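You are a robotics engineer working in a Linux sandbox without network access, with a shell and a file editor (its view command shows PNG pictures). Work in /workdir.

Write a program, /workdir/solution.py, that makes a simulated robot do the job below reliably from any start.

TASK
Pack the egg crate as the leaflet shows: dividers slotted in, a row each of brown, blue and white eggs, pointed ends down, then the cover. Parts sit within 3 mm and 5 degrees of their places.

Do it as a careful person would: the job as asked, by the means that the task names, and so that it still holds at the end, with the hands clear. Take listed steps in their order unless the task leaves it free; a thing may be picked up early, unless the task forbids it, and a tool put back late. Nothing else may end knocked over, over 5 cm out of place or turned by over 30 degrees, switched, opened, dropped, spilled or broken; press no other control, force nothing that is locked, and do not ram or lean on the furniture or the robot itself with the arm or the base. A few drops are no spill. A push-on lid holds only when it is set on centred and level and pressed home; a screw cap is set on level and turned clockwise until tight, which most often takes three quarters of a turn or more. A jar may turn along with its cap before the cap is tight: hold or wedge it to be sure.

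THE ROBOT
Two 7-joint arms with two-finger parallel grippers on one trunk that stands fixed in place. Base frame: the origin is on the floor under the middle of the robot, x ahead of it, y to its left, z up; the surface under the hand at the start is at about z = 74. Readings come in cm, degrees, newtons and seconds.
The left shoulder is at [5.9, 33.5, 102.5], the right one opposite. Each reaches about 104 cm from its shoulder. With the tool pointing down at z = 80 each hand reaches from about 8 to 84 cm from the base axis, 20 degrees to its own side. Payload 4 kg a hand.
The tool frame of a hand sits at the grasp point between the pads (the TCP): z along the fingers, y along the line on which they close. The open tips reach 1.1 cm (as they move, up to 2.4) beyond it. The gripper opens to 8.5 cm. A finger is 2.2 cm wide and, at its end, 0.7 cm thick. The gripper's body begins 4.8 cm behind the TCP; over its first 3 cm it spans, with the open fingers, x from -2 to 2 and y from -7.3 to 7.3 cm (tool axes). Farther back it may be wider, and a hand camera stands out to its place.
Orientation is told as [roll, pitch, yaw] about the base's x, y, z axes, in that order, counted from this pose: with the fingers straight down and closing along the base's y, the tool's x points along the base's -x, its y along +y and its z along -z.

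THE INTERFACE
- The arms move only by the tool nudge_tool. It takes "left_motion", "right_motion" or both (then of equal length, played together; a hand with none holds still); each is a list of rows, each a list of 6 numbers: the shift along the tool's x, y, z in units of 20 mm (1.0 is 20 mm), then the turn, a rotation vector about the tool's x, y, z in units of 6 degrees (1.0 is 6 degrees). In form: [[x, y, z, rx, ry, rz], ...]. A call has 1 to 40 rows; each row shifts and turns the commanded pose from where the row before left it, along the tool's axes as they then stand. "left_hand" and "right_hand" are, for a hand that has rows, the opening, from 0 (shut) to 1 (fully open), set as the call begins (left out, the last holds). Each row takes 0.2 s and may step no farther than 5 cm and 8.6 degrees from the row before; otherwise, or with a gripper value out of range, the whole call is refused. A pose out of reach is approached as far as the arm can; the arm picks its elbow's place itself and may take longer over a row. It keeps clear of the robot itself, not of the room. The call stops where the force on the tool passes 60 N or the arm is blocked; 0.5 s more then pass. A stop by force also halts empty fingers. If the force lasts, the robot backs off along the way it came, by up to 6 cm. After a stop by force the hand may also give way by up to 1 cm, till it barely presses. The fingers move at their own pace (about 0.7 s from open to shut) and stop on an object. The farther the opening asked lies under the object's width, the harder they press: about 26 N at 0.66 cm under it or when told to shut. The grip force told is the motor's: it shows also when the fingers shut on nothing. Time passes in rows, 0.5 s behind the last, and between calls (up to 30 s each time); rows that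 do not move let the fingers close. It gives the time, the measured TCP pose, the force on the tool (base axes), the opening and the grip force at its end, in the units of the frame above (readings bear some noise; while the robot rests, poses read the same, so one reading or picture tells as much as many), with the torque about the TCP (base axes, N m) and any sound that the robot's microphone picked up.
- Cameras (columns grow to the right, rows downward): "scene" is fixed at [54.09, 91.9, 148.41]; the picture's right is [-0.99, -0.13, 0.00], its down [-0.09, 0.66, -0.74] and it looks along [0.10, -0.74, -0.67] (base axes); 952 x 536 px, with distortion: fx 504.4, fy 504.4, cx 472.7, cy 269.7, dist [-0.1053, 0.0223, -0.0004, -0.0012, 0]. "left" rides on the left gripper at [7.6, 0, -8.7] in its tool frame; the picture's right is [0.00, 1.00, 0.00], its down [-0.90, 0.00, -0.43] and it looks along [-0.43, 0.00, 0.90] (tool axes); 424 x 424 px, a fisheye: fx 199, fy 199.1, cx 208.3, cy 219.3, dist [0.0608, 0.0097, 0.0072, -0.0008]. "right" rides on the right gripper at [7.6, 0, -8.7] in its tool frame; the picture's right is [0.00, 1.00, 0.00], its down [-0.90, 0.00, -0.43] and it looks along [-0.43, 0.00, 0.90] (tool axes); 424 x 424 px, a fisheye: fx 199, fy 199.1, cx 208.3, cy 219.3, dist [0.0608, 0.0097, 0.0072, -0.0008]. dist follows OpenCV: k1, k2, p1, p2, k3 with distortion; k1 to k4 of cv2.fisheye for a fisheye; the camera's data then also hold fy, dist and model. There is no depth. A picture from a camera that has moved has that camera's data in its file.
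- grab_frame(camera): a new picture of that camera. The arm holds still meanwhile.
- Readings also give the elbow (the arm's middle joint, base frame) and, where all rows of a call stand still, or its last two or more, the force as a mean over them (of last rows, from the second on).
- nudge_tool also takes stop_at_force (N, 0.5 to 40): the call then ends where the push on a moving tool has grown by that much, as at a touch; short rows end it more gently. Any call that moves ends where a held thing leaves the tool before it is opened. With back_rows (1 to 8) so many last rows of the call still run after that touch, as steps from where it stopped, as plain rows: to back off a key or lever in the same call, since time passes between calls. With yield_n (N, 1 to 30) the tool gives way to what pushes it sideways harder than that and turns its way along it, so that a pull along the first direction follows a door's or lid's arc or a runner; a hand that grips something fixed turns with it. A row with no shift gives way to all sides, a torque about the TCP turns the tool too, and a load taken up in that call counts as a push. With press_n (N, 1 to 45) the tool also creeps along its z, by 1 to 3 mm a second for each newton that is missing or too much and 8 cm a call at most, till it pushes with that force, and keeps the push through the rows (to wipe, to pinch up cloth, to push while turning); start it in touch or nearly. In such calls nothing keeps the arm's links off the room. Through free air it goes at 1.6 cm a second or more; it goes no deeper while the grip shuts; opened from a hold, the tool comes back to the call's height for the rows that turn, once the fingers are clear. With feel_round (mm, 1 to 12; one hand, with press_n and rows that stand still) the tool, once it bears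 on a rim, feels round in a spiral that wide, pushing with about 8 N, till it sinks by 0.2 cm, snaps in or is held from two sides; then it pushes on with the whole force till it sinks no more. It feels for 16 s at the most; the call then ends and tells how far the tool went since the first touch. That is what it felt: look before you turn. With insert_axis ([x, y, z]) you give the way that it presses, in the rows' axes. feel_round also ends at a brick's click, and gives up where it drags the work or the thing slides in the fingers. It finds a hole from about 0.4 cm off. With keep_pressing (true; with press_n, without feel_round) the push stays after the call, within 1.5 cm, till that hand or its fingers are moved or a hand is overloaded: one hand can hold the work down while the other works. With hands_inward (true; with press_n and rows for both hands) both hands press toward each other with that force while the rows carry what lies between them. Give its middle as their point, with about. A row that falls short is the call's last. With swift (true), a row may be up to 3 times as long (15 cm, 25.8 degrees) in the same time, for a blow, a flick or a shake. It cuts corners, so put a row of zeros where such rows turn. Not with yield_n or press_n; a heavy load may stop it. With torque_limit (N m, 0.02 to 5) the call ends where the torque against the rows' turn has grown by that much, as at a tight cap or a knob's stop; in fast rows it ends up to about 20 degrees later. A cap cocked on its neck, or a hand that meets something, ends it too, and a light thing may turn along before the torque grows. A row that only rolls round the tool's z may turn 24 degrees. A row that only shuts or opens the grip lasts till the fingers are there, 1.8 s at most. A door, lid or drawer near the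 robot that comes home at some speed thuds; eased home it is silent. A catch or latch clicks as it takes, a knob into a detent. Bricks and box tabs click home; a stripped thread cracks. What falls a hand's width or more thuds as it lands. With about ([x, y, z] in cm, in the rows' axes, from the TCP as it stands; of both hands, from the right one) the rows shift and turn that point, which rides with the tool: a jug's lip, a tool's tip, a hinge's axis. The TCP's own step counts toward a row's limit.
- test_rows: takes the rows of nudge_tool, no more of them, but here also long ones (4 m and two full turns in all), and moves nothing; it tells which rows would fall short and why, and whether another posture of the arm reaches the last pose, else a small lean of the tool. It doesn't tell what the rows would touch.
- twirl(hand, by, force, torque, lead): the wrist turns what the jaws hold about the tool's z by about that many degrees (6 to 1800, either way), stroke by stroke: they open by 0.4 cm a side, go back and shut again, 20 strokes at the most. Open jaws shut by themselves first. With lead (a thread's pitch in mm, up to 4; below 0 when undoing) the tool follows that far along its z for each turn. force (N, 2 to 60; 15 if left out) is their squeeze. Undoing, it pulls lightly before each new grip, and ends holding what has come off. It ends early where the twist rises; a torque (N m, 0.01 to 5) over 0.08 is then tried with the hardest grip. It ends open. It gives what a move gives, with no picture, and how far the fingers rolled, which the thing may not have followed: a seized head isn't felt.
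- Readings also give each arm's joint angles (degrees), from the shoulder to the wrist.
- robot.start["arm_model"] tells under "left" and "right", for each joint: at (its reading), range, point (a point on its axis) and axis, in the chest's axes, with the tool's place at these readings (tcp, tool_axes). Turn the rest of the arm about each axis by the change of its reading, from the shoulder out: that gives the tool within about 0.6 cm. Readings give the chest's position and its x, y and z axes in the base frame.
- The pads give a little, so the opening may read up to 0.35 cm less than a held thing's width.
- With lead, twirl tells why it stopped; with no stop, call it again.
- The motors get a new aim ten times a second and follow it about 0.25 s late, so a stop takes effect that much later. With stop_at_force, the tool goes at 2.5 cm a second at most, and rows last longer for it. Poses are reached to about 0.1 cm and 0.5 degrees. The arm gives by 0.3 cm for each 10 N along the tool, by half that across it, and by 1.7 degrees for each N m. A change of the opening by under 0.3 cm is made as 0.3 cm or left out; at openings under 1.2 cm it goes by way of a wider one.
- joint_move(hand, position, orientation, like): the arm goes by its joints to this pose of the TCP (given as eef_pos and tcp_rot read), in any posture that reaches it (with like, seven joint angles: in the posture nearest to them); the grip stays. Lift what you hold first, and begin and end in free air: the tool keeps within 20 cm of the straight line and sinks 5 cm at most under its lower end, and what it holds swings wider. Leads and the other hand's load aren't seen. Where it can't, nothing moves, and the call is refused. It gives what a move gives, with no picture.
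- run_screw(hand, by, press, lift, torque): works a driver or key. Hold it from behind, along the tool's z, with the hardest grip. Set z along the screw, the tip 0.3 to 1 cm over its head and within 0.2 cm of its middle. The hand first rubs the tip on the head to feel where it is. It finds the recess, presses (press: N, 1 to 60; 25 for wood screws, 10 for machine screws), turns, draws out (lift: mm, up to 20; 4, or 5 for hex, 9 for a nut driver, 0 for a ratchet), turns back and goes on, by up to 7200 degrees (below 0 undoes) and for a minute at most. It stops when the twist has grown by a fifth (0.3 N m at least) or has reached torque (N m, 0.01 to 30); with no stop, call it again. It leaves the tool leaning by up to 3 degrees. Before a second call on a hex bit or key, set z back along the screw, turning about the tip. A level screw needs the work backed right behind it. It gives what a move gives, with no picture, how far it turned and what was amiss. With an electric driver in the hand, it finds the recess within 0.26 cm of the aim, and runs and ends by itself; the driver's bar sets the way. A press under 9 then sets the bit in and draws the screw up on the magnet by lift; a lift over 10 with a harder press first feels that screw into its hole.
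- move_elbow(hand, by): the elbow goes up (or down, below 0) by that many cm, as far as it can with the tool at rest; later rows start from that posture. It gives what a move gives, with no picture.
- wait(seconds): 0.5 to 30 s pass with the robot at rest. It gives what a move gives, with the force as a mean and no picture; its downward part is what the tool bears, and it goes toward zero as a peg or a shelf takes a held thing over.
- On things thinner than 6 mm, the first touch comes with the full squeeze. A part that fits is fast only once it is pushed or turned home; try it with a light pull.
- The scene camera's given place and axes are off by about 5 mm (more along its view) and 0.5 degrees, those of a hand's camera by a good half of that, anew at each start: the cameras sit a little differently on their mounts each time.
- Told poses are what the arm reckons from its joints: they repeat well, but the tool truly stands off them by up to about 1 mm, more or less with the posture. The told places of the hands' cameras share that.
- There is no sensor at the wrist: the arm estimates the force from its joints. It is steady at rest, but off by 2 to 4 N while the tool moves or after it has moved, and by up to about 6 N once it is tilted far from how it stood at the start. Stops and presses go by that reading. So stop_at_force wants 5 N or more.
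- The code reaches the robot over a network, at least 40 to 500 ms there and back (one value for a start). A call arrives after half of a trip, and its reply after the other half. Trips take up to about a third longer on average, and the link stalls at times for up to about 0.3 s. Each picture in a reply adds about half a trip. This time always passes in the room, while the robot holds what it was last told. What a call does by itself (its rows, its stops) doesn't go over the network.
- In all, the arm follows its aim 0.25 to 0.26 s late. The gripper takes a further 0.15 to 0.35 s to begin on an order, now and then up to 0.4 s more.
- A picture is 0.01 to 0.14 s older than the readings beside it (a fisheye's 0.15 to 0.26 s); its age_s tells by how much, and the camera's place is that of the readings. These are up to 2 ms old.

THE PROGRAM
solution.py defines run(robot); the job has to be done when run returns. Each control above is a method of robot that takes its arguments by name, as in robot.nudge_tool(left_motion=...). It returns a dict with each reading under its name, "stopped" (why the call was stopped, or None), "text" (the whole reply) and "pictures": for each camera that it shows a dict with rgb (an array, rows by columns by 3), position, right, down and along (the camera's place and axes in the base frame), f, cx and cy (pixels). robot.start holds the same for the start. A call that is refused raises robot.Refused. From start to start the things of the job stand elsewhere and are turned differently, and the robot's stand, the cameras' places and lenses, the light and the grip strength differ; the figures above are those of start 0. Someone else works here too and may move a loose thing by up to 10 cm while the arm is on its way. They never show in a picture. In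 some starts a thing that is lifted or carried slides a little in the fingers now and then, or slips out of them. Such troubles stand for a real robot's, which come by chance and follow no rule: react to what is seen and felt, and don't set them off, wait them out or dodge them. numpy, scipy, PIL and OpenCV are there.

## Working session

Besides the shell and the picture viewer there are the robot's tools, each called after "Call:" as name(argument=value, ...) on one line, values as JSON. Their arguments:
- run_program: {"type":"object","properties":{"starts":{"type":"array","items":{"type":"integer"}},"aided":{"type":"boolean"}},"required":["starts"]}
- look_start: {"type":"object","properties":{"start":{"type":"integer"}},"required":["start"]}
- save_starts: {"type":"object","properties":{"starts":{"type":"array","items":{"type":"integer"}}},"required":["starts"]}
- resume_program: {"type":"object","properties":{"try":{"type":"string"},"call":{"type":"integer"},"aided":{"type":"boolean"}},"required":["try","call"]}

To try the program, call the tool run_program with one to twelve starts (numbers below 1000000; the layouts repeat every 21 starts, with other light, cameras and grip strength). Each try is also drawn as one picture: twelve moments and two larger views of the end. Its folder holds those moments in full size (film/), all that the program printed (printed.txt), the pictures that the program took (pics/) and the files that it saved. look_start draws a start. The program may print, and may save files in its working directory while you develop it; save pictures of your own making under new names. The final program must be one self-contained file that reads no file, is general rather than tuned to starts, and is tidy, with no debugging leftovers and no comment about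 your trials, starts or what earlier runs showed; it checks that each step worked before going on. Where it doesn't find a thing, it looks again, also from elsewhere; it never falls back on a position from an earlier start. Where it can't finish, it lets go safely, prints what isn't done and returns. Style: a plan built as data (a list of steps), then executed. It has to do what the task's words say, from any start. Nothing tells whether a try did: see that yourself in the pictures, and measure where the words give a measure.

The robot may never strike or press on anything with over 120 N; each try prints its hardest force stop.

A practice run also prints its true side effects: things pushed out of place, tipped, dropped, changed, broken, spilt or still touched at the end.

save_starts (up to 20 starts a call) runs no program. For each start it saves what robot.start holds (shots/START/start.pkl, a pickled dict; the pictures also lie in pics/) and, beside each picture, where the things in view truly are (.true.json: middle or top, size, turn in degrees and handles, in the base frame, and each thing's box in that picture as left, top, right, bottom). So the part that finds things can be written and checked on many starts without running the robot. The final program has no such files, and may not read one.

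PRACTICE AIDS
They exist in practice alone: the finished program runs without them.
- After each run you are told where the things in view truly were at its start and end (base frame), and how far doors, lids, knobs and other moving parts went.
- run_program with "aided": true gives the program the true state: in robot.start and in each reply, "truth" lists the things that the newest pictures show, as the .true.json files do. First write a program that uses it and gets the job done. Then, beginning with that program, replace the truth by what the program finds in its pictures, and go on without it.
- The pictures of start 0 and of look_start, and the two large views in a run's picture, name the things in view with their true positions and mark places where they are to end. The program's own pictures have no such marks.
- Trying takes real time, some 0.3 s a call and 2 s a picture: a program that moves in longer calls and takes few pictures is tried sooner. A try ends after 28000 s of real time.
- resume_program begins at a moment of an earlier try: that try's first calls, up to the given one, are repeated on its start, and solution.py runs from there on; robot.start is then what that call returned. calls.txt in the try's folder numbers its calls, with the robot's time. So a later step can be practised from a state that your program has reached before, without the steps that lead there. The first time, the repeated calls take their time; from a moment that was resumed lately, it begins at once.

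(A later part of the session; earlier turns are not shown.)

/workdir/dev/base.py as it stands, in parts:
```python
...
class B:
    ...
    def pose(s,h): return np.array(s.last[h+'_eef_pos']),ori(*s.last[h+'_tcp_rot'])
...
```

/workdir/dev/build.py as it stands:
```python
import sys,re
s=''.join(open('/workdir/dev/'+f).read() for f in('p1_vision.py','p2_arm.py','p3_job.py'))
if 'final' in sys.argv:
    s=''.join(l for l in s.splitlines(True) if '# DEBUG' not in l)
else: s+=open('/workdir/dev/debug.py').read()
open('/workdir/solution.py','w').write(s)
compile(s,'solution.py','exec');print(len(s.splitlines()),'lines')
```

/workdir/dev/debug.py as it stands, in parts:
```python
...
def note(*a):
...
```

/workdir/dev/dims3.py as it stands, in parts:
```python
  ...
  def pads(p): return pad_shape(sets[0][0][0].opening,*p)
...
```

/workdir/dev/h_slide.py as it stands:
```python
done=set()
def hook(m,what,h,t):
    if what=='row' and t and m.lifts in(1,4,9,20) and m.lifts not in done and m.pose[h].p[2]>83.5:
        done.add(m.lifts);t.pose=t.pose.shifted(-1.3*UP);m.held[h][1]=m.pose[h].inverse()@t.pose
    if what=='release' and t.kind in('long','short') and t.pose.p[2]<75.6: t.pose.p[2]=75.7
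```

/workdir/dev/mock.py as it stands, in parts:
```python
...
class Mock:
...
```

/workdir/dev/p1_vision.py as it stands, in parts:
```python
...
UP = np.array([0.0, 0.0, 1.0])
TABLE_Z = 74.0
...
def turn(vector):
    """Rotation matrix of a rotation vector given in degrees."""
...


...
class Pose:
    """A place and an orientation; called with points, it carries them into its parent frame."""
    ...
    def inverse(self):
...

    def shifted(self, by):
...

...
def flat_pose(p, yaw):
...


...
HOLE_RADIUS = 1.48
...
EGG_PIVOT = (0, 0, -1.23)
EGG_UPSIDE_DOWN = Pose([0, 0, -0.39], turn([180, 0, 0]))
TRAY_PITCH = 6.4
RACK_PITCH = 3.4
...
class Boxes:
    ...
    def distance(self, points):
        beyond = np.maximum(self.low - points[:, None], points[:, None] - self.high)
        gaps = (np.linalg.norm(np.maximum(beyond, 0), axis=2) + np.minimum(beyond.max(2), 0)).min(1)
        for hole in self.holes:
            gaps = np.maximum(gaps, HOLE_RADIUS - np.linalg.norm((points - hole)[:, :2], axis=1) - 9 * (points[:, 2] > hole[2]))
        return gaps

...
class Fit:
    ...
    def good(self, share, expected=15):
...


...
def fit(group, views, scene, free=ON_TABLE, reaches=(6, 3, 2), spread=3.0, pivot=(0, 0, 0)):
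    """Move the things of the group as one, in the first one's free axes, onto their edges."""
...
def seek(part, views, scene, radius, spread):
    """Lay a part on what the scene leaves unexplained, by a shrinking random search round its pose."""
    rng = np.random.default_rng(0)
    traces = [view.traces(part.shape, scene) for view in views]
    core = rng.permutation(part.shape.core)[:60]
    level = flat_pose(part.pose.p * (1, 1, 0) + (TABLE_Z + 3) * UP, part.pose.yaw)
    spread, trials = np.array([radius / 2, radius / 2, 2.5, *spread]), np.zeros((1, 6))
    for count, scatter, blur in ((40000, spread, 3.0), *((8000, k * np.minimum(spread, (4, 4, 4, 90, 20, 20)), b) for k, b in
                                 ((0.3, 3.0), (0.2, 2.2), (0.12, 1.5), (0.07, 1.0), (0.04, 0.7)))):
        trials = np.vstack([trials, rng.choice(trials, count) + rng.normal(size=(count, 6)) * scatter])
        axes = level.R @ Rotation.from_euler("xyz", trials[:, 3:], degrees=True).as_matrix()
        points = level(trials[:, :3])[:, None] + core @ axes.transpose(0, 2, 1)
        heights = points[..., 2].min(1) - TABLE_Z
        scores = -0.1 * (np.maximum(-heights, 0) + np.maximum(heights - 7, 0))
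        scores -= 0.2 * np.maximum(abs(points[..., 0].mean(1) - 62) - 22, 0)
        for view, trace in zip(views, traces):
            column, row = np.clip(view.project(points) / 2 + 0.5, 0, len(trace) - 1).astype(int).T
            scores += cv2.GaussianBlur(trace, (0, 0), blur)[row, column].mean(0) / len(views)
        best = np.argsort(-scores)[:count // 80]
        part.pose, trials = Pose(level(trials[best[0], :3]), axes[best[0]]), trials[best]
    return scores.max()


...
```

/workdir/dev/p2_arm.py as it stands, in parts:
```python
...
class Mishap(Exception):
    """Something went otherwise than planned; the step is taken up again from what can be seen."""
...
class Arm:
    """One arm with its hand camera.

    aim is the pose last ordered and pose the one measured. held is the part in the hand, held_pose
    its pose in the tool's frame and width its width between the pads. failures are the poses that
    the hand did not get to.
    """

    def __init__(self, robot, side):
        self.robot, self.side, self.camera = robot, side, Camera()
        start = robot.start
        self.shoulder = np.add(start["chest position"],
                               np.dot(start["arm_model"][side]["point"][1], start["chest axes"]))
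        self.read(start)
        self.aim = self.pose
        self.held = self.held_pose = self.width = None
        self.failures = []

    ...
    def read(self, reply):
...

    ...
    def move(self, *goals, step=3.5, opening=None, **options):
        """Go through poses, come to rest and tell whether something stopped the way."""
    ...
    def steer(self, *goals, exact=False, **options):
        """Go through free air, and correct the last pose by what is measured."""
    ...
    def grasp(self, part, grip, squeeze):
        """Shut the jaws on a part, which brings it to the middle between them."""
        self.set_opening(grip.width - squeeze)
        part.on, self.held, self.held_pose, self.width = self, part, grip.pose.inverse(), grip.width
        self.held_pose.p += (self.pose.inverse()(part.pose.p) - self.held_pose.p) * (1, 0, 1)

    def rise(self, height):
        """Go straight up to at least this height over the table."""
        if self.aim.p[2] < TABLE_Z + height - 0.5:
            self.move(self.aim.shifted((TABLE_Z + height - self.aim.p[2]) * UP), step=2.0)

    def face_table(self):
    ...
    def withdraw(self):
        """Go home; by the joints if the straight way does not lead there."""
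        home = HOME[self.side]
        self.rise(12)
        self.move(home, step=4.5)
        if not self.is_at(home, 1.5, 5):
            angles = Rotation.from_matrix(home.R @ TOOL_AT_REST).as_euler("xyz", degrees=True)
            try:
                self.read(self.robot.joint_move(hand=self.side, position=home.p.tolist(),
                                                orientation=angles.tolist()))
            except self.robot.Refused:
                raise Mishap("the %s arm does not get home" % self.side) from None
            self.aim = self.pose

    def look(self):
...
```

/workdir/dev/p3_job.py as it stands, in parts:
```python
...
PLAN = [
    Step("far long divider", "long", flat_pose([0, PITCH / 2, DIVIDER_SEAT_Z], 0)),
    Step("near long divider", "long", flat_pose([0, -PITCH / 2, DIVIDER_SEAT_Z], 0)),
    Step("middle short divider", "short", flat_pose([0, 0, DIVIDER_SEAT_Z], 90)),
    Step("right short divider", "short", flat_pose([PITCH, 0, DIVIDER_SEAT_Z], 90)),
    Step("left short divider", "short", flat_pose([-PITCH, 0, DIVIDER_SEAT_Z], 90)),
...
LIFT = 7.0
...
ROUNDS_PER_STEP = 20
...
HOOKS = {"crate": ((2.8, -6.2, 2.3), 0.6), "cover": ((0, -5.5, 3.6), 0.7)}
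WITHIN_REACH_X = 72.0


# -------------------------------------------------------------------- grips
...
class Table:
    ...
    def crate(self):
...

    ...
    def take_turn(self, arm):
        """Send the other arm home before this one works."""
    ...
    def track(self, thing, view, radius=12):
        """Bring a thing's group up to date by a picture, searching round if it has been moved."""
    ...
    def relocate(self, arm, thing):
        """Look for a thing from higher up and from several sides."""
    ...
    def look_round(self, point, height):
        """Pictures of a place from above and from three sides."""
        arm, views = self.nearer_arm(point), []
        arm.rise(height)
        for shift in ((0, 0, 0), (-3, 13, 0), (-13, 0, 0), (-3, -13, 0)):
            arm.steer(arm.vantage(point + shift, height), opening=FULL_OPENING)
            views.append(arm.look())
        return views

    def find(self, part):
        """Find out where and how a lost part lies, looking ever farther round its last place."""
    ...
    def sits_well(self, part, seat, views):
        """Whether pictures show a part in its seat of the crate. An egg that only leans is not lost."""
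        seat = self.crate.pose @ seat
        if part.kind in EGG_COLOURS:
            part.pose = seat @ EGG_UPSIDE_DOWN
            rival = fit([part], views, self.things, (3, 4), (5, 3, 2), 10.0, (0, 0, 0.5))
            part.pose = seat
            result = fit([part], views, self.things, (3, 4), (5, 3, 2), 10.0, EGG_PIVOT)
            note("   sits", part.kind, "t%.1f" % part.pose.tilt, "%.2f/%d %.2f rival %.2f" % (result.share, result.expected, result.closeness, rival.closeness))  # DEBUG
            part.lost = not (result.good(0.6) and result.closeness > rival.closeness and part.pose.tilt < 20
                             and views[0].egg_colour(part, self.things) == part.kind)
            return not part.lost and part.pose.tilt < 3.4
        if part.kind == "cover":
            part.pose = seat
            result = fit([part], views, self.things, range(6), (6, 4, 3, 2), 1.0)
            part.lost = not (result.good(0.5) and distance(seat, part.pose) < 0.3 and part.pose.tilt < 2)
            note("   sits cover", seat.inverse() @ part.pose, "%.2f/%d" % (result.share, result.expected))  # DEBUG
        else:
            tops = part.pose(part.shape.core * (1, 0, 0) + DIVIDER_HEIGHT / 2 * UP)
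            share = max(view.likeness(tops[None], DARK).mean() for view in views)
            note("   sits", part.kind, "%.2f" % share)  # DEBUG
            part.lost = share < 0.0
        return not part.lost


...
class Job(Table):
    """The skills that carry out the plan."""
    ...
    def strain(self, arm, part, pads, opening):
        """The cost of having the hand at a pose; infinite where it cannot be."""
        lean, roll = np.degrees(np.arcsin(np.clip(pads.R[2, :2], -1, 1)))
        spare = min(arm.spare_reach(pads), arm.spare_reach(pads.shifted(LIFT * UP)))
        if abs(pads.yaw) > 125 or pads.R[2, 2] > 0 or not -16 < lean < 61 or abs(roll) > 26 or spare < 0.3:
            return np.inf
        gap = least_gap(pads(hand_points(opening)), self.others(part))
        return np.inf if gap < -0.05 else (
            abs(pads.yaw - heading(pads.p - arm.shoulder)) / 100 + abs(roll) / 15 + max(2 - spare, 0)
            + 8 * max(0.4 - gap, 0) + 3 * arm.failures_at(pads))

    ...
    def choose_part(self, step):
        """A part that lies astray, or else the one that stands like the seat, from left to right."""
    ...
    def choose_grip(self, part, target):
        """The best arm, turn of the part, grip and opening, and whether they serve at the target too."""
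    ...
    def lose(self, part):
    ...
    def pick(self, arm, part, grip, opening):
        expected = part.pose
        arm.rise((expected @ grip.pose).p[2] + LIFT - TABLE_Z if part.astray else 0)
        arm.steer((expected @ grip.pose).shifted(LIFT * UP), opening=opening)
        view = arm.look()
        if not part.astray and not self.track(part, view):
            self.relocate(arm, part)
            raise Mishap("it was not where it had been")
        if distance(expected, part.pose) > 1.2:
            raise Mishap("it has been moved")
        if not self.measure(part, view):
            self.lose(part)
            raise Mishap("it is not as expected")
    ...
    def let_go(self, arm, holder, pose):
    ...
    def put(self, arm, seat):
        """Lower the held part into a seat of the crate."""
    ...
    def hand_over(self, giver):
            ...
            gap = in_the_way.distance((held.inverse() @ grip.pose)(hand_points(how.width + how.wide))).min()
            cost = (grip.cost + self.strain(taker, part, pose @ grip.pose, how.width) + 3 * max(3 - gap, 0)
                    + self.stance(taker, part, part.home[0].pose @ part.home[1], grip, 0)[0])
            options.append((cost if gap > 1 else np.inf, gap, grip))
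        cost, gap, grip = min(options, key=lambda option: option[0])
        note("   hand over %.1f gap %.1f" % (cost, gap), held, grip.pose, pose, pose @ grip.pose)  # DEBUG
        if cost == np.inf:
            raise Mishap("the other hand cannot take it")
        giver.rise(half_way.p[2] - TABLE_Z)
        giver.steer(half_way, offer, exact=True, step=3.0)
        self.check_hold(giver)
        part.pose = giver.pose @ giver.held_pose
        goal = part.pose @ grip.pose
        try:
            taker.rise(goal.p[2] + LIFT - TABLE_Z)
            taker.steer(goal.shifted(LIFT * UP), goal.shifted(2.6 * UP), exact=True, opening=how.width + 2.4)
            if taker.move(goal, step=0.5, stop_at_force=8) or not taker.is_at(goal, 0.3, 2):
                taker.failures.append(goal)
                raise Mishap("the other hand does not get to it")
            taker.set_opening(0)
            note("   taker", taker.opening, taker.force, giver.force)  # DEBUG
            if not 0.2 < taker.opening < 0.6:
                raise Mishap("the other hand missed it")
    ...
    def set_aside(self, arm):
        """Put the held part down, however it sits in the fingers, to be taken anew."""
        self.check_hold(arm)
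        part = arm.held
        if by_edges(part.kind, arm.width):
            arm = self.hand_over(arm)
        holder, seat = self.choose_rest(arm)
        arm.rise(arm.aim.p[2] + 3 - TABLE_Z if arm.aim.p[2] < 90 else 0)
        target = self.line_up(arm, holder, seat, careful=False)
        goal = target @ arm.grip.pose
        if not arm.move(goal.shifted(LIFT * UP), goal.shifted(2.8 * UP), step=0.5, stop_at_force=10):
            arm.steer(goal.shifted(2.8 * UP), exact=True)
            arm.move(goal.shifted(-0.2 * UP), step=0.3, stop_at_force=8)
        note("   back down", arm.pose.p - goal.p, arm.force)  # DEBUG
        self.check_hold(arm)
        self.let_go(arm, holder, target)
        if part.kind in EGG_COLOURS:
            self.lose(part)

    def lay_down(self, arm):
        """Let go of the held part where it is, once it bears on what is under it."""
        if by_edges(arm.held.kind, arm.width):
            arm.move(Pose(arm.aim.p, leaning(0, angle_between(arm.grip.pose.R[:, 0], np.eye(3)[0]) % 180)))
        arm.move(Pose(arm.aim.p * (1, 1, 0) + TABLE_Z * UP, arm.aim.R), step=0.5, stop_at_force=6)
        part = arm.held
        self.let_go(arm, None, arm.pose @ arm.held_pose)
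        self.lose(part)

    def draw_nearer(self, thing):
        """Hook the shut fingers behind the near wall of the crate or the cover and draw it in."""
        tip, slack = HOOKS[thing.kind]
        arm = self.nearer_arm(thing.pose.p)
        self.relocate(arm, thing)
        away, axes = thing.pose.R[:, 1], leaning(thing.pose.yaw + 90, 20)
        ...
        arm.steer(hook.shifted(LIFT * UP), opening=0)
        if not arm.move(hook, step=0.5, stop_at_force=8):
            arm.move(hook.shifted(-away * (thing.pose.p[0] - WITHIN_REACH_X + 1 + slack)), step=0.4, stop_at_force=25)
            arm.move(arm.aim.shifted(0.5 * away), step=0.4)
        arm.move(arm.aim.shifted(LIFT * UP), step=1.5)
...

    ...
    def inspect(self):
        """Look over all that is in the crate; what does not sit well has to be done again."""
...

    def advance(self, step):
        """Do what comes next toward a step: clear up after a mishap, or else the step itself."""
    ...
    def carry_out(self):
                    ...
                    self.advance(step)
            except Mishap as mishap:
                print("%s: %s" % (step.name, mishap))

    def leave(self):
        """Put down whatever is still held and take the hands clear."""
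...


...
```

```bash
cd /workdir; grep -n "def choose_grip" -A48 dev/p3_old.py; grep -n "def strain" -A18 dev/p3_old.py; grep -n "def choose_part" -A14 dev/p3_old.py; grep -n "^PLAN" -A16 dev/p3_old.py;  grep -n "^HANDLING" -A12 dev/p3_old.py
```

```text
251:    def choose_grip(self, part, target):
252-        """The arm and the grip that serve best both where a part is and where it is to go."""
253-        how, best = HANDLING[part.kind], (np.inf, None, None)
254-        for (rank, tilt), arm in itertools.product(enumerate(how.tilts), self.arms.values()):
255-            base = 0.7 * rank + 0.3 * (arm is not self.active)
256-            if base < best[0]:
257-                grip = grip_pose(part.kind, tilt)
258-                for (taking, first, spin), (putting, last, _) in itertools.product(
259-                        self.stances(arm, part, part.pose, grip, how.wide),
260-                        self.stances(arm, part, target, grip, how.loose)):
261-                    cost = base + taking + putting + abs(last - first) / 400
262-                    if cost < best[0]:
263-                        best = (cost, arm, spin @ grip)
264-        if best[1] is None:
265-            raise Mishap("it is out of reach")
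266-        note("   option", best[1].side, "%.2f" % best[0])  # DEBUG
267-        return best[1:]
268-
269-    # Handling
270-
271-    def take_turn(self, arm):
272-        """Send the other arm home before this one works."""
273-        if self.active not in (None, arm):
274-            self.withdraw(self.active)
275-        self.active = arm
276-        return arm
277-
278-    def withdraw(self, arm):
279-        rise = max(TABLE_Z + 12 - arm.aim.p[2], 0)
280-        arm.steer(arm.aim.shifted(rise * UP), HOME[arm.side], step=4.5)
281-
282-    def measure(self, part, view):
283-        """Refine the pose of a part that rests in a holder, and tell whether it is there."""
284-        good = True
285-        if part.kind in EGG_COLOURS:
286-            result = fit([part], [view], self.things, (3, 4), (5, 3, 2), 10.0, EGG_PIVOT)
287-            good = result.good(0.6, 15) and view.egg_colour(part, self.things) == part.kind
288-        else:
289-            if part.kind in DIVIDERS and part.on is not self.crate:
290-                overhang = view.overhang(part, TABLE)
291-                note("   overhang in rack %.2f" % overhang)  # DEBUG
292-                if overhang < np.inf:
293-                    ends = view.far_end(part, [[0, 0, 0], [overhang, 0, 0]])
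294-                    part.pose = part.pose.shifted(ends[1] - ends[0])
295-                good = overhang < np.inf and view.on_edge(part)
296-            result = fit([part], [view], self.things, reaches=(3, 2, 2), spread=(0.2, 0.1, 0.5))
297-        note("   measure", part.kind, part.pose, "%.2f/%d" % (result.share, result.expected), good)  # DEBUG
298-        return good
299-
242:    def choose_part(self, step):
243-        """Eggs go to their cells in the order in which they stand, from left to right."""
244-        parts = [t for t in self.things if t.kind == step.kind and t not in self.seated.values()]
245-        if not parts:
246-            raise Mishap("no part is left for it")
247-        parts.sort(key=lambda t: -t.pose.p[1])
248-        empty = sorted(s.seat.p[0] for s in PLAN if s.kind == step.kind and s.name not in self.seated)
249-        return parts[min(empty.index(step.seat.p[0]), len(parts) - 1)]
250-
251-    def choose_grip(self, part, target):
252-        """The arm and the grip that serve best both where a part is and where it is to go."""
253-        how, best = HANDLING[part.kind], (np.inf, None, None)
254-        for (rank, tilt), arm in itertools.product(enumerate(how.tilts), self.arms.values()):
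255-            base = 0.7 * rank + 0.3 * (arm is not self.active)
256-            if base < best[0]:
9:PLAN = [
10-    Step("far long divider", "long", flat_pose([0, PITCH / 2, DIVIDER_SEAT_Z], 0)),
11-    Step("near long divider", "long", flat_pose([0, -PITCH / 2, DIVIDER_SEAT_Z], 0)),
12-    Step("middle short divider", "short", flat_pose([0, 0, DIVIDER_SEAT_Z], 90)),
13-    Step("right short divider", "short", flat_pose([PITCH, 0, DIVIDER_SEAT_Z], 90)),
14-    Step("left short divider", "short", flat_pose([-PITCH, 0, DIVIDER_SEAT_Z], 90)),
15-    *(Step("%s egg %d" % (colour, column + 1), colour,
16-           Pose([(column - 1.5) * PITCH, row * PITCH, EGG_SEAT_Z]))
17-      for colour, row, columns in (("brown", 1, (1, 0, 2, 3)),
18-                                   ("blue", 0, (2, 3, 1, 0)),
19-                                   ("white", -1, (1, 0, 2, 3))) for column in columns),
20-    Step("cover", "cover", Pose([0, 0, LEDGE_Z])),
21-]
22-
23-# width: between the pads; wide, loose: openings to take it and to let it go; squeeze: how far the
24-# jaws are driven under its width; tilts: leans of the hand, best first; turns: about its own
25-# axis, which leave it the same; way_in: its poses on the way into its seat, as (ahead, up, pitch).
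29:HANDLING = {
30-    "long": Handling(0.4, 2.0, 1.5, 0.4, (15, 25, 5, 35), (0, 180), DIVIDER_PLAY, 8.5,
31-                     ((-0.15, 2.7, 2.5), (-0.15, 1.65, 2.5), (0.08, 1.65, 2.5), (0.08, 1.1, 0))),
32-    "short": Handling(0.4, 2.0, 1.5, 0.4, (16, 24, 32, 40), (0, 180), DIVIDER_PLAY, 6.5,
33-                      ((-0.15, 2.7, 3), (-0.15, 1.65, 3), (0.04, 1.65, 3), (0.0, 1.1, 0))),
34-    "cover": Handling(1.7, 3.6, 3.2, 1.7, (10, 20, 0, 30), (0, 180),
35-                      (range(6), (0.5, 0.1, 0.5, 1, 4, 1)), 0, ((0, 3.0, 0),)),
36-    **dict.fromkeys(EGG_COLOURS, Handling(4.3, 5.5, 4.85, 0.48, (35, 40, 28, 45), range(0, 360, 15),
37-                                          ((0, 1, 2), 0.5), 0, ((0, 1.6, 0),))),
38-}
39-DIVIDERS = ("long", "short")
40-LIFT = 7.0
41-EGG_PIVOT = (0, 0, -1.23)
```

```bash
cd /workdir; sed -n 288,345p /tmp/mock0.txt | cut -c1-220
```

```text
STEP blue egg 3
   option 3.41 left turn 45 grip 0.0 <-0.50 0.00 1.49 y0.0 t145.0> (5.5, np.True_) <71.02 -16.31 79.39 y-44.0 t145.0>
  [picture 61 left call 218]
   agree tray <71.42 -19.86 74.09 y-89.1 t0.0> 1.00/373 bare 0.00
   tilt 0.1
   measure blue <71.37 -16.66 77.89 y-44.1 t0.0> 1.00/64 True
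   hold 4.260000000000003 20 [0 0 0]
   hold 4.260000000000003 20 [0 0 0]
   hold 4.260000000000003 20 [0 0 0]
  [picture 62 left call 225]
   in hand [0.02 0.01 0.08] [0. 0. 0.] [0.88 0.87 0.86]
   agree crate <71.17 13.37 74.09 y-99.2 t0.0> 0.91/514 bare 0.00
   entry [-0.  0.  0.] [0. 0. 0.]
   down [ 0.  -0.  -0.1] [0 0 0]
   hold 4.260000000000003 20 [0 0 0]
  [picture 63 left call 231]
   agree crate <71.17 13.36 74.09 y-99.2 t0.0> 0.90/697 bare 0.00
   sits blue t1.2 0.75/64 0.53 rival 0.55
STEP blue egg 4
  [picture 64 left call 233]
  [picture 65 left call 235]
  [picture 66 left call 237]
  [picture 67 left call 239]
   agree crate <71.18 13.35 74.09 y-99.2 t0.0> 0.90/1404 bare 0.00
   sits long 1.00
   sits long 1.00
   sits short 1.00
   sits short 1.00
   sits short 1.00
   sits brown t1.6 0.82/235 0.52 rival 0.47
   sits brown t1.6 0.86/222 0.52 rival 0.49
   sits brown t2.4 0.76/233 0.50 rival 0.49
   sits brown t2.6 0.80/226 0.55 rival 0.50
   sits blue t1.9 0.82/234 0.48 rival 0.47
STEP blue egg 4
   option 3.21 right turn 105 grip 0.0 <-0.50 0.00 1.49 y0.0 t145.0> (5.5, np.True_) <71.00 -23.19 79.38 y15.9 t145.0>
  [picture 68 right call 242]
   agree tray <71.45 -19.86 74.09 y-89.0 t0.0> 1.00/315 bare 0.00
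   tilt 0.1
   measure blue <71.50 -23.06 77.89 y16.0 t0.0> 1.00/64 True
   hold 4.260000000000003 20 [0 0 0]
   hold 4.260000000000003 20 [0 0 0]
   hold 4.260000000000003 20 [0 0 0]
  [picture 69 right call 249]
   in hand [-0.    0.01  0.04] [0. 0. 0.] [0.88 0.87 0.86]
   agree crate <71.18 13.35 74.09 y-99.1 t0.0> 0.88/1085 bare 0.00
   entry [ 0. -0. -0.] [-0.  0. -0.]
   down [-0.   0.  -0.1] [0 0 0]
   hold 4.260000000000003 20 [0 0 0]
  [picture 70 right call 255]
   agree crate <71.18 13.35 74.09 y-99.1 t0.0> 0.88/1227 bare 0.00
   sits blue t0.7 0.84/64 0.59 rival 0.60
STEP blue egg 2
  [picture 71 left call 258]
  [picture 72 left call 260]
  [picture 73 left call 262]
  [picture 74 left call 264]
   agree crate <71.18 13.35 74.09 y-99.2 t0.0> 0.90/1429 bare 0.00
```

```bash
cd /workdir; sed -n 345,385p /tmp/mock0.txt | cut -c1-220
```

```text
   agree crate <71.18 13.35 74.09 y-99.2 t0.0> 0.90/1429 bare 0.00
   sits long 1.00
   sits long 1.00
   sits short 1.00
   sits short 1.00
   sits short 1.00
   sits brown t1.7 0.83/235 0.50 rival 0.46
   sits brown t1.9 0.83/222 0.54 rival 0.52
   sits brown t2.6 0.76/233 0.49 rival 0.46
   sits brown t2.4 0.80/225 0.53 rival 0.48
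   sits blue t1.8 0.76/234 0.49 rival 0.45
   sits blue t1.0 0.82/239 0.49 rival 0.50
STEP blue egg 4
  [picture 75 left call 267]
  [picture 76 left call 269]
  [picture 77 left call 271]
  [picture 78 left call 273]
   agree crate <71.16 13.33 74.09 y-99.2 t0.0> 0.85/1061 bare 0.00
   agree short rack <51.70 1.46 74.09 y-105.1 t0.0> 0.97/40 bare 0.00
   recognise blue evidence 0.76 <70.19 5.10 77.92 y-109.8 t150.5> score 0.63 <69.83 5.05 77.75 y-0.0 t0.7> [0.63 0.58 0.3  0.28 0.21 0.27 0.22 0.45 0.35 0.32 0.35 0.28]
STEP blue egg 4
   option 13.84 right turn 30 grip 4.5 <-0.87 0.00 1.31 y0.0 t130.0> (4.85, np.True_) <69.07 4.63 79.06 y30.8 t129.7>
  [picture 79 right call 276]
   measure blue <69.83 5.03 77.75 y30.0 t0.7> 0.92/64 True
   hold 4.260000000000004 20 [0 0 0]
   hold 4.260000000000004 20 [0 0 0]
   hold 4.260000000000004 20 [0 0 0]
  [picture 80 right call 283]
   in hand [-0.01 -0.01  0.08] [ 0.  0. -0.] [0.81 0.82 0.81]
   agree crate <71.16 13.32 74.09 y-99.1 t0.0> 0.86/938 bare 0.00
   entry [ 0. -0. -0.] [-0.  0. -0.]
   down [-0.   0.  -0.1] [0 0 0]
   hold 4.260000000000004 20 [0 0 0]
  [picture 81 right call 289]
   agree crate <71.16 13.33 74.09 y-99.2 t0.0> 0.87/1157 bare 0.00
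   sits blue t0.3 0.94/64 0.71 rival 0.64
STEP blue egg 2
  [picture 82 left call 292]
  [picture 83 left call 294]
  [picture 84 left call 296]
  [picture 85 left call 298]
```

```bash
cd /workdir; cat > dev/u1.py <<'EOF'
import sys;sys.path.insert(0,'/workdir/dev')
from mock import *
import time
def make(n):
    m=Mock(n);j=S.Job(m);j.things=m.things
    for t in m.things:
        if t.kind in('crate','cover','tray','long rack','short rack'): j.holders[t.kind]=t
    j.active=j.arms['left']
    return m,j
def fill(j,upto):
    for st in S.PLAN[:upto]:
        p=j.choose_part(st);p.pose=j.crate.pose@st.seat;p.on=j.crate;j.seated[st.name]=p
if __name__=='__main__':
    m,j=make(0);fill(j,17)
    for st in S.PLAN[5:17]:
        p=j.seated[st.name];p.astray=True;p.on=None;t=time.time()
        print(st.name,end=' ');c=j.choose_grip(p,j.crate.pose@st.seat);print(bool(c),'%.1f s'%(time.time()-t))
        p.astray=False;p.on=j.crate
EOF
python3 dev/u1.py
```

```text
brown egg 2    option 10.77 left turn 45 grip 1.4 <-0.31 0.00 1.54 y0.0 t152.0> (4.85, np.True_) <76.98 15.47 79.34 y-54.2 t152.0>
True 1.2 s
brown egg 1    option 10.86 left turn 45 grip 1.4 <-0.31 0.00 1.54 y0.0 t152.0> (4.85, np.True_) <77.87 21.00 79.34 y-54.2 t152.0>
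True 1.0 s
brown egg 3    option 10.36 right turn 135 grip 1.4 <-0.31 0.00 1.54 y0.0 t152.0> (4.85, np.True_) <76.01 9.51 79.34 y35.8 t152.0>
True 1.3 s
brown egg 4    option 10.42 right turn 135 grip 1.4 <-0.31 0.00 1.54 y0.0 t152.0> (4.85, np.True_) <75.12 3.98 79.34 y35.8 t152.0>
True 1.1 s
blue egg 3    option 10.31 right turn 135 grip 1.4 <-0.31 0.00 1.54 y0.0 t152.0> (4.85, np.True_) <70.49 10.40 79.34 y35.8 t152.0>
True 1.8 s
blue egg 4    option 10.37 right turn 135 grip 1.4 <-0.31 0.00 1.54 y0.0 t152.0> (4.85, np.True_) <69.59 4.87 79.34 y35.8 t152.0>
True 1.6 s
blue egg 2    option 10.30 right turn 135 grip 1.4 <-0.31 0.00 1.54 y0.0 t152.0> (4.85, np.True_) <71.38 15.93 79.34 y35.8 t152.0>
True 1.7 s
blue egg 1    option 10.86 left turn 45 grip 1.4 <-0.31 0.00 1.54 y0.0 t152.0> (4.85, np.True_) <72.34 21.89 79.34 y-54.2 t152.0>
True 1.4 s
white egg 2    option 10.36 right turn 135 grip 1.4 <-0.31 0.00 1.54 y0.0 t152.0> (4.85, np.True_) <65.85 16.82 79.34 y35.8 t152.0>
True 1.7 s
white egg 1    option 6.38 left turn 45 grip 0.0 <-0.50 0.00 1.49 y0.0 t145.0> (5.5, np.True_) <66.71 22.94 79.29 y-54.2 t145.0>
True 1.3 s
white egg 3    option 10.30 right turn 135 grip 1.4 <-0.31 0.00 1.54 y0.0 t152.0> (4.85, np.True_) <64.96 11.30 79.34 y35.8 t152.0>
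True 1.9 s
white egg 4    option 5.83 right turn 135 grip 0.0 <-0.50 0.00 1.49 y0.0 t145.0> (5.5, np.True_) <63.91 5.66 79.29 y35.8 t145.0>
True 1.6 s
```

```bash
cd /workdir; python3 - <<'EOF'
import re
def sub(f,a,b,n=1):
    s=open(f).read();assert s.count(a)>=1,(f,a);assert n==0 or s.count(a)==n,(a,s.count(a));open(f,'w').write(s.replace(a,b))
p1,p2,p3='dev/p1_vision.py','dev/p2_arm.py','dev/p3_job.py'
sub(p1,'EGG_UPSIDE_DOWN = Pose([0, 0, -0.39], turn([180, 0, 0]))\n','')
sub(p1,'''            gaps = np.maximum(gaps, HOLE_RADIUS - np.linalg.norm((points - hole)[:, :2], axis=1) - 9 * (points[:, 2] > hole[2]))
''','''            within = HOLE_RADIUS - np.linalg.norm((points - hole)[:, :2], axis=1)
            gaps = np.where(points[:, 2] > hole[2], gaps, np.maximum(gaps, within))
''')
sub(p1,'''    for count, scatter, blur in ((40000, spread, 3.0), *((8000, k * np.minimum(spread, (4, 4, 4, 90, 20, 20)), b) for k, b in
                                 ((0.3, 3.0), (0.2, 2.2), (0.12, 1.5), (0.07, 1.0), (0.04, 0.7)))):
''','''    fine = np.minimum(spread, (4, 4, 4, 90, 20, 20))
    for count, scatter, blur in ((40000, spread, 3.0), (8000, 0.3 * fine, 3.0), (8000, 0.2 * fine, 2.2),
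                                 (8000, 0.12 * fine, 1.5), (8000, 0.07 * fine, 1.0), (8000, 0.04 * fine, 0.7)):
''')
# arm
sub(p2,'''    def rise(self, height):
        """Go straight up to at least this height over the table."""
        if self.aim.p[2] < TABLE_Z + height - 0.5:
            self.move(self.aim.shifted((TABLE_Z + height - self.aim.p[2]) * UP), step=2.0)
''','''    def rise_to(self, z):
        if self.aim.p[2] < z - 0.5:
            self.move(self.aim.shifted((z - self.aim.p[2]) * UP), step=2.0)
''')
sub(p2,'self.rise(12)','self.rise_to(TABLE_Z + 12)')
sub(p2,'''    its pose in the tool's frame and width its width between the pads. failures are the poses that
    the hand did not get to.''','''    its pose in the tool's frame, width its width between the pads and taken_at the pose in which
    it was grasped. failures are the poses that the hand did not get to.''')
sub(p2,'self.held = self.held_pose = self.width = None','self.held = self.held_pose = self.width = self.taken_at = None')
sub(p2,'''        part.on, self.held, self.held_pose, self.width = self, part, grip.pose.inverse(), grip.width
''','''        part.on, self.held, self.width, self.taken_at = self, part, grip.width, self.pose
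        self.held_pose = grip.pose.inverse()
''')
# job
sub(p3,'arm.rise(height)','arm.rise_to(TABLE_Z + height)')
sub(p3,'''            part.pose = seat @ EGG_UPSIDE_DOWN
            rival = fit([part], views, self.things, (3, 4), (5, 3, 2), 10.0, (0, 0, 0.5))
''','')
sub(p3,'''"%.2f/%d %.2f rival %.2f" % (result.share, result.expected, result.closeness, rival.closeness))''','''"%.2f/%d %.2f" % (result.share, result.expected, result.closeness))''')
sub(p3,'''            part.lost = not (result.good(0.6) and result.closeness > rival.closeness and part.pose.tilt < 20
''','''            part.lost = not (result.good(0.6) and part.pose.tilt < 20
''')
sub(p3,'return np.inf if gap < -0.05 else (','return np.inf if gap < (-0.2 if part.astray else -0.05) else (')
sub(p3,'''        expected = part.pose
        arm.rise((expected @ grip.pose).p[2] + LIFT - TABLE_Z if part.astray else 0)
        arm.steer((expected @ grip.pose).shifted(LIFT * UP), opening=opening)
''','''        """Look at a part from above, take it and lift it."""
        expected, hover = part.pose, (part.pose @ grip.pose).shifted(LIFT * UP)
        arm.rise_to(hover.p[2])
        arm.steer(hover, opening=opening)
''')
sub(p3,'giver.rise(half_way.p[2] - TABLE_Z)','giver.rise_to(half_way.p[2])')
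sub(p3,'taker.rise(goal.p[2] + LIFT - TABLE_Z)','taker.rise_to(goal.p[2] + LIFT)',2)
sub(p3,'arm.rise(arm.aim.p[2] + 3 - TABLE_Z if arm.aim.p[2] < 90 else 0)','arm.rise_to(TABLE_Z + 2 * LIFT)')
s=open(p3).read()
a=s.index('    def lay_down(');b=s.index('    def draw_nearer(')
s=s[:a]+'''    def lay_down(self, arm):
        """Lower the held part where it was taken, till it bears on something, and let it go."""
        part, spot = arm.held, arm.taken_at
        arm.rise_to(spot.p[2] + LIFT)
        arm.move(spot.shifted(LIFT * UP))
        arm.move(Pose([*spot.p[:2], TABLE_Z], spot.R), step=0.5, stop_at_force=6)
        self.let_go(arm, None, part.pose)
        self.lose(part)

'''+s[b:]
s=s.replace('''            arm.move(hook.shifted(-away * (thing.pose.p[0] - WITHIN_REACH_X + 1 + slack)), step=0.4, stop_at_force=25)
''','''            arm.move(hook.shifted(-away * (PULL + slack)), step=0.4, stop_at_force=25)
''').replace('WITHIN_REACH_X = 72.0\n','WITHIN_REACH_X = 72.0\nPULL = 2.5\n')
a=s.index('    def advance(');b=s.index('    def leave(')
s=s[:a]+'''    def clear_up(self):
        """Deal with one thing that a mishap has left open, and tell whether there was one."""
        busy = [arm for arm in self.arms.values() if arm.held]
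        lost = [thing for thing in self.things if thing.lost]
        if busy:
            self.set_aside(busy[0])
        elif lost:
            self.find(lost[0])
        elif self.in_doubt and not any(thing.astray for thing in self.things):
            self.inspect()
        else:
            return False
        return True

    def bring_within_reach(self, part):
        for thing in (self.crate, part):
            if thing.kind in HOOKS and not thing.astray and thing.pose.p[0] > WITHIN_REACH_X:
                return self.draw_nearer(thing)
        self.relocate(self.active, self.crate)
        part.lost = part.astray
        raise Mishap("it is out of reach")

    def perform(self, step):
        """Take a part for a step and seat it; in a grip that is unfit for that, it is only taken."""
        part = self.choose_part(step)
        choice = self.choose_grip(part, self.crate.pose @ step.seat)
        if not choice:
            return self.bring_within_reach(part)
        arm, angle, grip, opening, direct = choice
        was_astray, part.pose = part.astray, part.pose @ flat_pose([0, 0, 0], angle)
        self.pick(self.take_turn(arm), part, grip, opening)
        if direct:
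            self.put(arm, step.seat)
            self.seated[step.name] = part
            view = arm.look()
            well = self.track(self.crate, view) and self.sits_well(part, step.seat, [view])
            part.lost = False
            self.in_doubt |= was_astray or not well or len(self.seated) >= len(PLAN) - 1

    def carry_out(self):
        """Work through the plan until all of it is done or one step has failed too often."""
        rounds = Counter()
        while self.in_doubt or len(self.seated) < len(PLAN):
            step = next((step for step in PLAN if step.name not in self.seated), PLAN[-1])
            rounds[step.name] += 1
            if rounds[step.name] > ROUNDS_PER_STEP:
                raise Mishap("gave up on the " + step.name)
            note("STEP", step.name)  # DEBUG
            try:
                if not self.clear_up():
                    self.perform(step)
            except Mishap as mishap:
                print("%s: %s" % (step.name, mishap))
                self.active.rise_to(TABLE_Z + LIFT)

'''+s[b:]
s=s.replace('''    except Mishap as mishap:
        print("Stopped:", mishap)''','''    except (Mishap, robot.Refused) as trouble:
        print("Stopped:", trouble)''')
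open(p3,'w').write(s)
EOF
python3 dev/build.py; (python3 dev/mock.py 0 > /tmp/o0.txt 2>&1 &) ; python3 dev/mock.py 1 dev/h_slide.py 2>&1 | tail -20; sleep 5; tail /tmp/o0.txt
```

```text
1759 lines
far long divider: it has shifted in the fingers
middle short divider: it has shifted in the fingers
The crate is packed.
MOCK done 303 calls 100 pictures
The crate is packed.
MOCK done 271 calls 92 pictures
```

Call:
run_program(starts=[2,4,5,7,11,12], aided=true)

```text
start 2: the program ran to its end; ended at 954 s after 438 calls; force stops 0; side effects: none; picture: runs/015_start2/film.png
truly, at the start (base frame, cm): egg crate middle [68.5, 13.3, 75.7], turned -90.0 degrees; long divider middle [48.7, 31.8, 75.7], turned -67.0 degrees; long divider middle [51.8, 33.1, 75.7], turned -67.0 degrees; short divider middle [45.5, -9.0, 75.7], turned -93.0 degrees; short divider middle [48.9, -9.2, 75.7], turned -93.0 degrees; short divider middle [52.3, -9.4, 75.7], turned -93.0 degrees; white egg middle [70.3, -28.6, 77.4], turned -92.0 degrees; white egg middle [64.7, -9.1, 77.4], turned -92.0 degrees; white egg middle [77.0, -22.4, 77.4], turned -92.0 degrees; white egg middle [70.8, -15.8, 77.4], turned -92.0 degrees; blue egg middle [64.2, -21.9, 77.4], turned -92.0 degrees; blue egg middle [76.7, -28.8, 77.4], turned -92.0 degrees; blue egg middle [71.1, -9.4, 77.4], turned -92.0 degrees; blue egg middle [77.2, -16.0, 77.4], turned -92.0 degrees; brown egg middle [70.6, -22.2, 77.4], turned -92.0 degrees; brown egg middle [64.4, -15.5, 77.4], turned -92.0 degrees
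truly, at the end (base frame, cm): egg crate middle [68.4, 13.1, 75.7], turned -89.0 degrees; long divider middle [65.6, 13.1, 76.5], turned -89.0 degrees; long divider middle [71.2, 13.1, 76.5], turned -89.0 degrees; short divider middle [68.4, 18.7, 76.5], turned 1.0 degrees; short divider middle [68.4, 13.1, 76.5], turned 1.0 degrees; short divider middle [68.5, 7.5, 76.5], turned 1.0 degrees; white egg middle [62.9, 4.7, 77.4], turned -40.0 degrees; white egg middle [62.7, 21.4, 77.4], turned -101.0 degrees; white egg middle [62.8, 10.2, 77.4], turned -56.0 degrees; white egg middle [62.8, 15.8, 77.4], turned -101.0 degrees; blue egg middle [68.4, 10.3, 77.4], turned -56.0 degrees; blue egg middle [68.5, 4.7, 77.4], turned -78.0 degrees; blue egg middle [68.3, 21.5, 77.4], turned -101.0 degrees; blue egg middle [68.4, 15.9, 77.4], turned -101.0 degrees; brown egg middle [74.0, 10.4, 77.4], turned -146.0 degrees; brown egg middle [74.0, 16.0, 77.4], turned -78.0 degrees

start 4: the program ran to its end; ended at 664 s after 368 calls; force stops 0; side effects: none; picture: runs/015_start4/film.png
truly, at the start (base frame, cm): egg crate middle [72.1, 15.8, 75.7], turned -83.0 degrees; long divider middle [49.6, 29.6, 75.7], turned -87.0 degrees; long divider middle [53.0, 29.8, 75.7], turned -87.0 degrees; short divider middle [48.0, -7.6, 75.7], turned -95.0 degrees; short divider middle [51.3, -7.9, 75.7], turned -95.0 degrees; short divider middle [54.7, -8.2, 75.7], turned -95.0 degrees; white egg middle [71.8, -27.1, 77.4], turned -89.0 degrees; white egg middle [65.1, -8.0, 77.4], turned -89.0 degrees; white egg middle [78.1, -20.6, 77.4], turned -89.0 degrees; white egg middle [71.6, -14.3, 77.4], turned -89.0 degrees; blue egg middle [65.3, -20.8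, 77.4], turned -89.0 degrees; blue egg middle [78.2, -27.0, 77.4], turned -89.0 degrees; blue egg middle [71.5, -7.9, 77.4], turned -89.0 degrees; blue egg middle [78.0, -14.2, 77.4], turned -89.0 degrees; brown egg middle [71.7, -20.7, 77.4], turned -89.0 degrees; brown egg middle [65.2, -14.4, 77.4], turned -89.0 degrees
truly, at the end (base frame, cm): egg crate middle [72.1, 15.8, 75.7], turned -84.0 degrees; long divider middle [69.3, 15.5, 76.5], turned -84.0 degrees; long divider middle [74.9, 16.1, 76.5], turned -84.0 degrees; short divider middle [71.5, 21.4, 76.5], turned 6.0 degrees; short divider middle [72.1, 15.8, 76.5], turned 6.0 degrees; short divider middle [72.7, 10.3, 76.5], turned 6.0 degrees; white egg middle [67.5, 6.9, 77.4], turned -37.0 degrees; white egg middle [65.6, 23.6, 77.4], turned -95.0 degrees; white egg middle [66.8, 12.4, 77.4], turned -50.0 degrees; white egg middle [66.2, 18.0, 77.4], turned -95.0 degrees; blue egg middle [72.4, 13.1, 77.4], turned -50.0 degrees; blue egg middle [73.0, 7.5, 77.4], turned -72.0 degrees; blue egg middle [71.2, 24.2, 77.4], turned -95.0 degrees; blue egg middle [71.8, 18.6, 77.4], turned -95.0 degrees; brown egg middle [78.0, 13.7, 77.4], turned -95.0 degrees; brown egg middle [77.4, 19.3, 77.4], turned -72.0 degrees

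start 5: the program ran to its end; ended at 641 s after 364 calls; force stops 0; side effects: none; picture: runs/015_start5/film.png
truly, at the start (base frame, cm): egg crate middle [70.5, 15.6, 75.7], turned -82.0 degrees; long divider middle [48.3, 40.1, 75.7], turned -72.0 degrees; long divider middle [51.6, 41.2, 75.7], turned -72.0 degrees; short divider middle [46.5, -7.5, 75.7], turned -97.0 degrees; short divider middle [49.9, -7.9, 75.7], turned -97.0 degrees; short divider middle [53.3, -8.3, 75.7], turned -97.0 degrees; white egg middle [69.3, -26.3, 77.4], turned -94.0 degrees; white egg middle [64.0, -6.7, 77.4], turned -94.0 degrees; white egg middle [76.0, -20.3, 77.4], turned -94.0 degrees; white egg middle [70.0, -13.5, 77.4], turned -94.0 degrees; blue egg middle [63.3, -19.5, 77.4], turned -94.0 degrees; blue egg middle [75.6, -26.7, 77.4], turned -94.0 degrees; blue egg middle [70.4, -7.1, 77.4], turned -94.0 degrees; blue egg middle [76.4, -13.9, 77.4], turned -94.0 degrees; brown egg middle [69.6, -19.9, 77.4], turned -94.0 degrees; brown egg middle [63.7, -13.1, 77.4], turned -94.0 degrees
truly, at the end (base frame, cm): egg crate middle [70.5, 15.5, 75.7], turned -82.0 degrees; long divider middle [67.8, 15.1, 76.5], turned -82.0 degrees; long divider middle [73.3, 15.9, 76.5], turned -82.0 degrees; short divider middle [69.8, 21.0, 76.5], turned 8.0 degrees; short divider middle [70.5, 15.5, 76.5], turned 8.0 degrees; short divider middle [71.3, 10.0, 76.5], turned 8.0 degrees; white egg middle [66.1, 6.4, 77.4], turned -48.0 degrees; white egg middle [63.9, 23.1, 77.4], turned -93.0 degrees; white egg middle [65.4, 12.0, 77.4], turned -48.0 degrees; white egg middle [64.6, 17.5, 77.4], turned -93.0 degrees; blue egg middle [70.9,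 12.7, 77.4], turned -48.0 degrees; blue egg middle [71.7, 7.2, 77.4], turned -69.0 degrees; blue egg middle [69.4, 23.8, 77.4], turned -93.0 degrees; blue egg middle [70.2, 18.3, 77.4], turned -93.0 degrees; brown egg middle [76.5, 13.5, 77.4], turned -76.0 degrees; brown egg middle [75.7, 19.0, 77.4], turned -71.0 degrees

start 7: the program ran to its end; ended at 1129 s after 637 calls; force stops 0; side effects: none; picture: runs/015_start7/film.png
truly, at the start (base frame, cm): egg crate middle [71.7, 14.3, 75.7], turned -98.0 degrees; long divider middle [48.6, 38.2, 75.7], turned -104.0 degrees; long divider middle [51.9, 37.4, 75.7], turned -104.0 degrees; short divider middle [47.9, 5.2, 75.7], turned -82.0 degrees; short divider middle [51.3, 5.6, 75.7], turned -82.0 degrees; short divider middle [54.7, 6.1, 75.7], turned -82.0 degrees; white egg middle [68.3, -28.2, 77.4], turned -93.0 degrees; white egg middle [62.9, -8.7, 77.4], turned -93.0 degrees; white egg middle [75.0, -22.1, 77.4], turned -93.0 degrees; white egg middle [69.0, -15.4, 77.4], turned -93.0 degrees; blue egg middle [62.2, -21.5, 77.4], turned -93.0 degrees; blue egg middle [74.7, -28.5, 77.4], turned -93.0 degrees; blue egg middle [69.3, -9.0, 77.4], turned -93.0 degrees; blue egg middle [75.3, -15.7, 77.4], turned -93.0 degrees; brown egg middle [68.6, -21.8, 77.4], turned -93.0 degrees; brown egg middle [62.6, -15.1, 77.4], turned -93.0 degrees
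truly, at the end (base frame, cm): egg crate middle [71.5, 14.3, 75.7], turned -98.0 degrees; long divider middle [74.3, 13.9, 76.5], turned 82.0 degrees; long divider middle [68.8, 14.7, 76.5], turned -98.0 degrees; short divider middle [70.7, 8.8, 76.5], turned -8.0 degrees; short divider middle [71.5, 14.3, 76.5], turned -8.0 degrees; short divider middle [72.3, 19.8, 76.5], turned -8.0 degrees; white egg middle [68.3, -28.2, 77.4], turned -93.0 degrees; white egg middle [67.2, 23.4, 77.4], turned -110.0 degrees; white egg middle [62.3, -21.4, 77.4], turned -88.0 degrees; white egg middle [66.4, 17.9, 77.4], turned -85.0 degrees; blue egg middle [71.1, 11.5, 77.4], turned -65.0 degrees; blue egg middle [70.3, 6.0, 77.4], turned -86.0 degrees; blue egg middle [72.7, 22.6, 77.4], turned -110.0 degrees; blue egg middle [71.9, 17.1, 77.4], turned -110.0 degrees; brown egg middle [76.7, 10.7, 77.4], turned -99.0 degrees; brown egg middle [77.5, 16.3, 77.4], turned -87.0 degrees
Not done: white egg 3, white egg 4, cover

start 11: the program ran to its end; ended at 876 s after 400 calls; force stops 0; side effects: none; picture: runs/015_start11/film.png
truly, at the start (base frame, cm): egg crate middle [73.0, 12.7, 75.7], turned -86.0 degrees; long divider middle [48.2, 35.3, 75.7], turned -92.0 degrees; long divider middle [51.6, 35.2, 75.7], turned -92.0 degrees; short divider middle [48.3, 0.1, 75.7], turned -109.0 degrees; short divider middle [51.5, -1.0, 75.7], turned -109.0 degrees; short divider middle [54.7, -2.1, 75.7], turned -109.0 degrees; white egg middle [70.6, -28.6, 77.4], turned -95.0 degrees; white egg middle [66.0, -8.9, 77.4], turned -95.0 degrees; white egg middle [77.5, -22.8, 77.4], turned -95.0 degrees; white egg middle [71.8, -15.8, 77.4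], turned -95.0 degrees; blue egg middle [64.8, -21.6, 77.4], turned -95.0 degrees; blue egg middle [76.9, -29.2, 77.4], turned -95.0 degrees; blue egg middle [72.4, -9.5, 77.4], turned -95.0 degrees; blue egg middle [78.1, -16.4, 77.4], turned -95.0 degrees; brown egg middle [71.2, -22.2, 77.4], turned -95.0 degrees; brown egg middle [65.4, -15.3, 77.4], turned -95.0 degrees
truly, at the end (base frame, cm): egg crate middle [73.2, 12.8, 75.7], turned -86.0 degrees; long divider middle [76.0, 12.9, 76.5], turned 94.0 degrees; long divider middle [70.4, 12.6, 76.5], turned 94.0 degrees; short divider middle [72.8, 18.3, 76.5], turned 4.0 degrees; short divider middle [73.2, 12.7, 76.5], turned 4.0 degrees; short divider middle [73.6, 7.2, 76.5], turned 4.0 degrees; white egg middle [68.2, 4.0, 77.4], turned -52.0 degrees; white egg middle [67.0, 20.8, 77.4], turned -97.0 degrees; white egg middle [67.8, 9.6, 77.4], turned -52.0 degrees; white egg middle [67.4, 15.2, 77.4], turned -97.0 degrees; blue egg middle [73.4, 10.0, 77.4], turned -84.0 degrees; blue egg middle [73.7, 4.4, 77.4], turned -74.0 degrees; blue egg middle [72.6, 21.1, 77.4], turned -97.0 degrees; blue egg middle [73.0, 15.6, 77.4], turned -97.0 degrees; brown egg middle [78.9, 10.4, 77.4], turned -97.0 degrees; brown egg middle [78.6, 15.9, 77.4], turned -75.0 degrees

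start 12: the program ran to its end; ended at 734 s after 374 calls; force stops 0; side effects: none; picture: runs/015_start12/film.png
truly, at the start (base frame, cm): egg crate middle [69.7, 14.6, 75.7], turned -86.0 degrees; long divider middle [47.7, 29.7, 75.7], turned -92.0 degrees; long divider middle [51.1, 29.5, 75.7], turned -92.0 degrees; short divider middle [47.2, -10.4, 75.7], turned -95.0 degrees; short divider middle [50.6, -10.7, 75.7], turned -95.0 degrees; short divider middle [54.0, -11.0, 75.7], turned -95.0 degrees; white egg middle [68.9, -28.8, 77.4], turned -91.0 degrees; white egg middle [62.9, -9.4, 77.4], turned -91.0 degrees; white egg middle [75.4, -22.5, 77.4], turned -91.0 degrees; white egg middle [69.2, -16.0, 77.4], turned -91.0 degrees; blue egg middle [62.6, -22.2, 77.4], turned -91.0 degrees; blue egg middle [75.3, -28.9, 77.4], turned -91.0 degrees; blue egg middle [69.3, -9.6, 77.4], turned -91.0 degrees; blue egg middle [75.6, -16.1, 77.4], turned -91.0 degrees; brown egg middle [69.0, -22.4, 77.4], turned -91.0 degrees; brown egg middle [62.8, -15.8, 77.4], turned -91.0 degrees
truly, at the end (base frame, cm): egg crate middle [69.8, 14.6, 75.7], turned -86.0 degrees; long divider middle [72.6, 14.8, 76.5], turned -86.0 degrees; long divider middle [67.0, 14.4, 76.5], turned -86.0 degrees; short divider middle [69.4, 20.2, 76.5], turned 4.0 degrees; short divider middle [69.8, 14.6, 76.5], turned 4.0 degrees; short divider middle [70.2, 9.0, 76.5], turned -175.0 degrees; white egg middle [64.9, 5.8, 77.4], turned -38.0 degrees; white egg middle [63.6, 22.6, 77.4], turned -97.0 degrees; white egg middle [64.4, 11.4, 77.4], turned -52.0 degrees; white egg middle [64.0, 17.0, 77.4], turned -97.0 degrees; blue egg middle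 [70.0, 11.8, 77.4], turned -52.0 degrees; blue egg middle [70.4, 6.2, 77.4], turned -73.0 degrees; blue egg middle [69.1, 23.0, 77.4], turned -97.0 degrees; blue egg middle [69.6, 17.4, 77.4], turned -97.0 degrees; brown egg middle [75.6, 12.3, 77.4], turned -89.0 degrees; brown egg middle [75.2, 17.8, 77.4], turned -74.0 degrees
```

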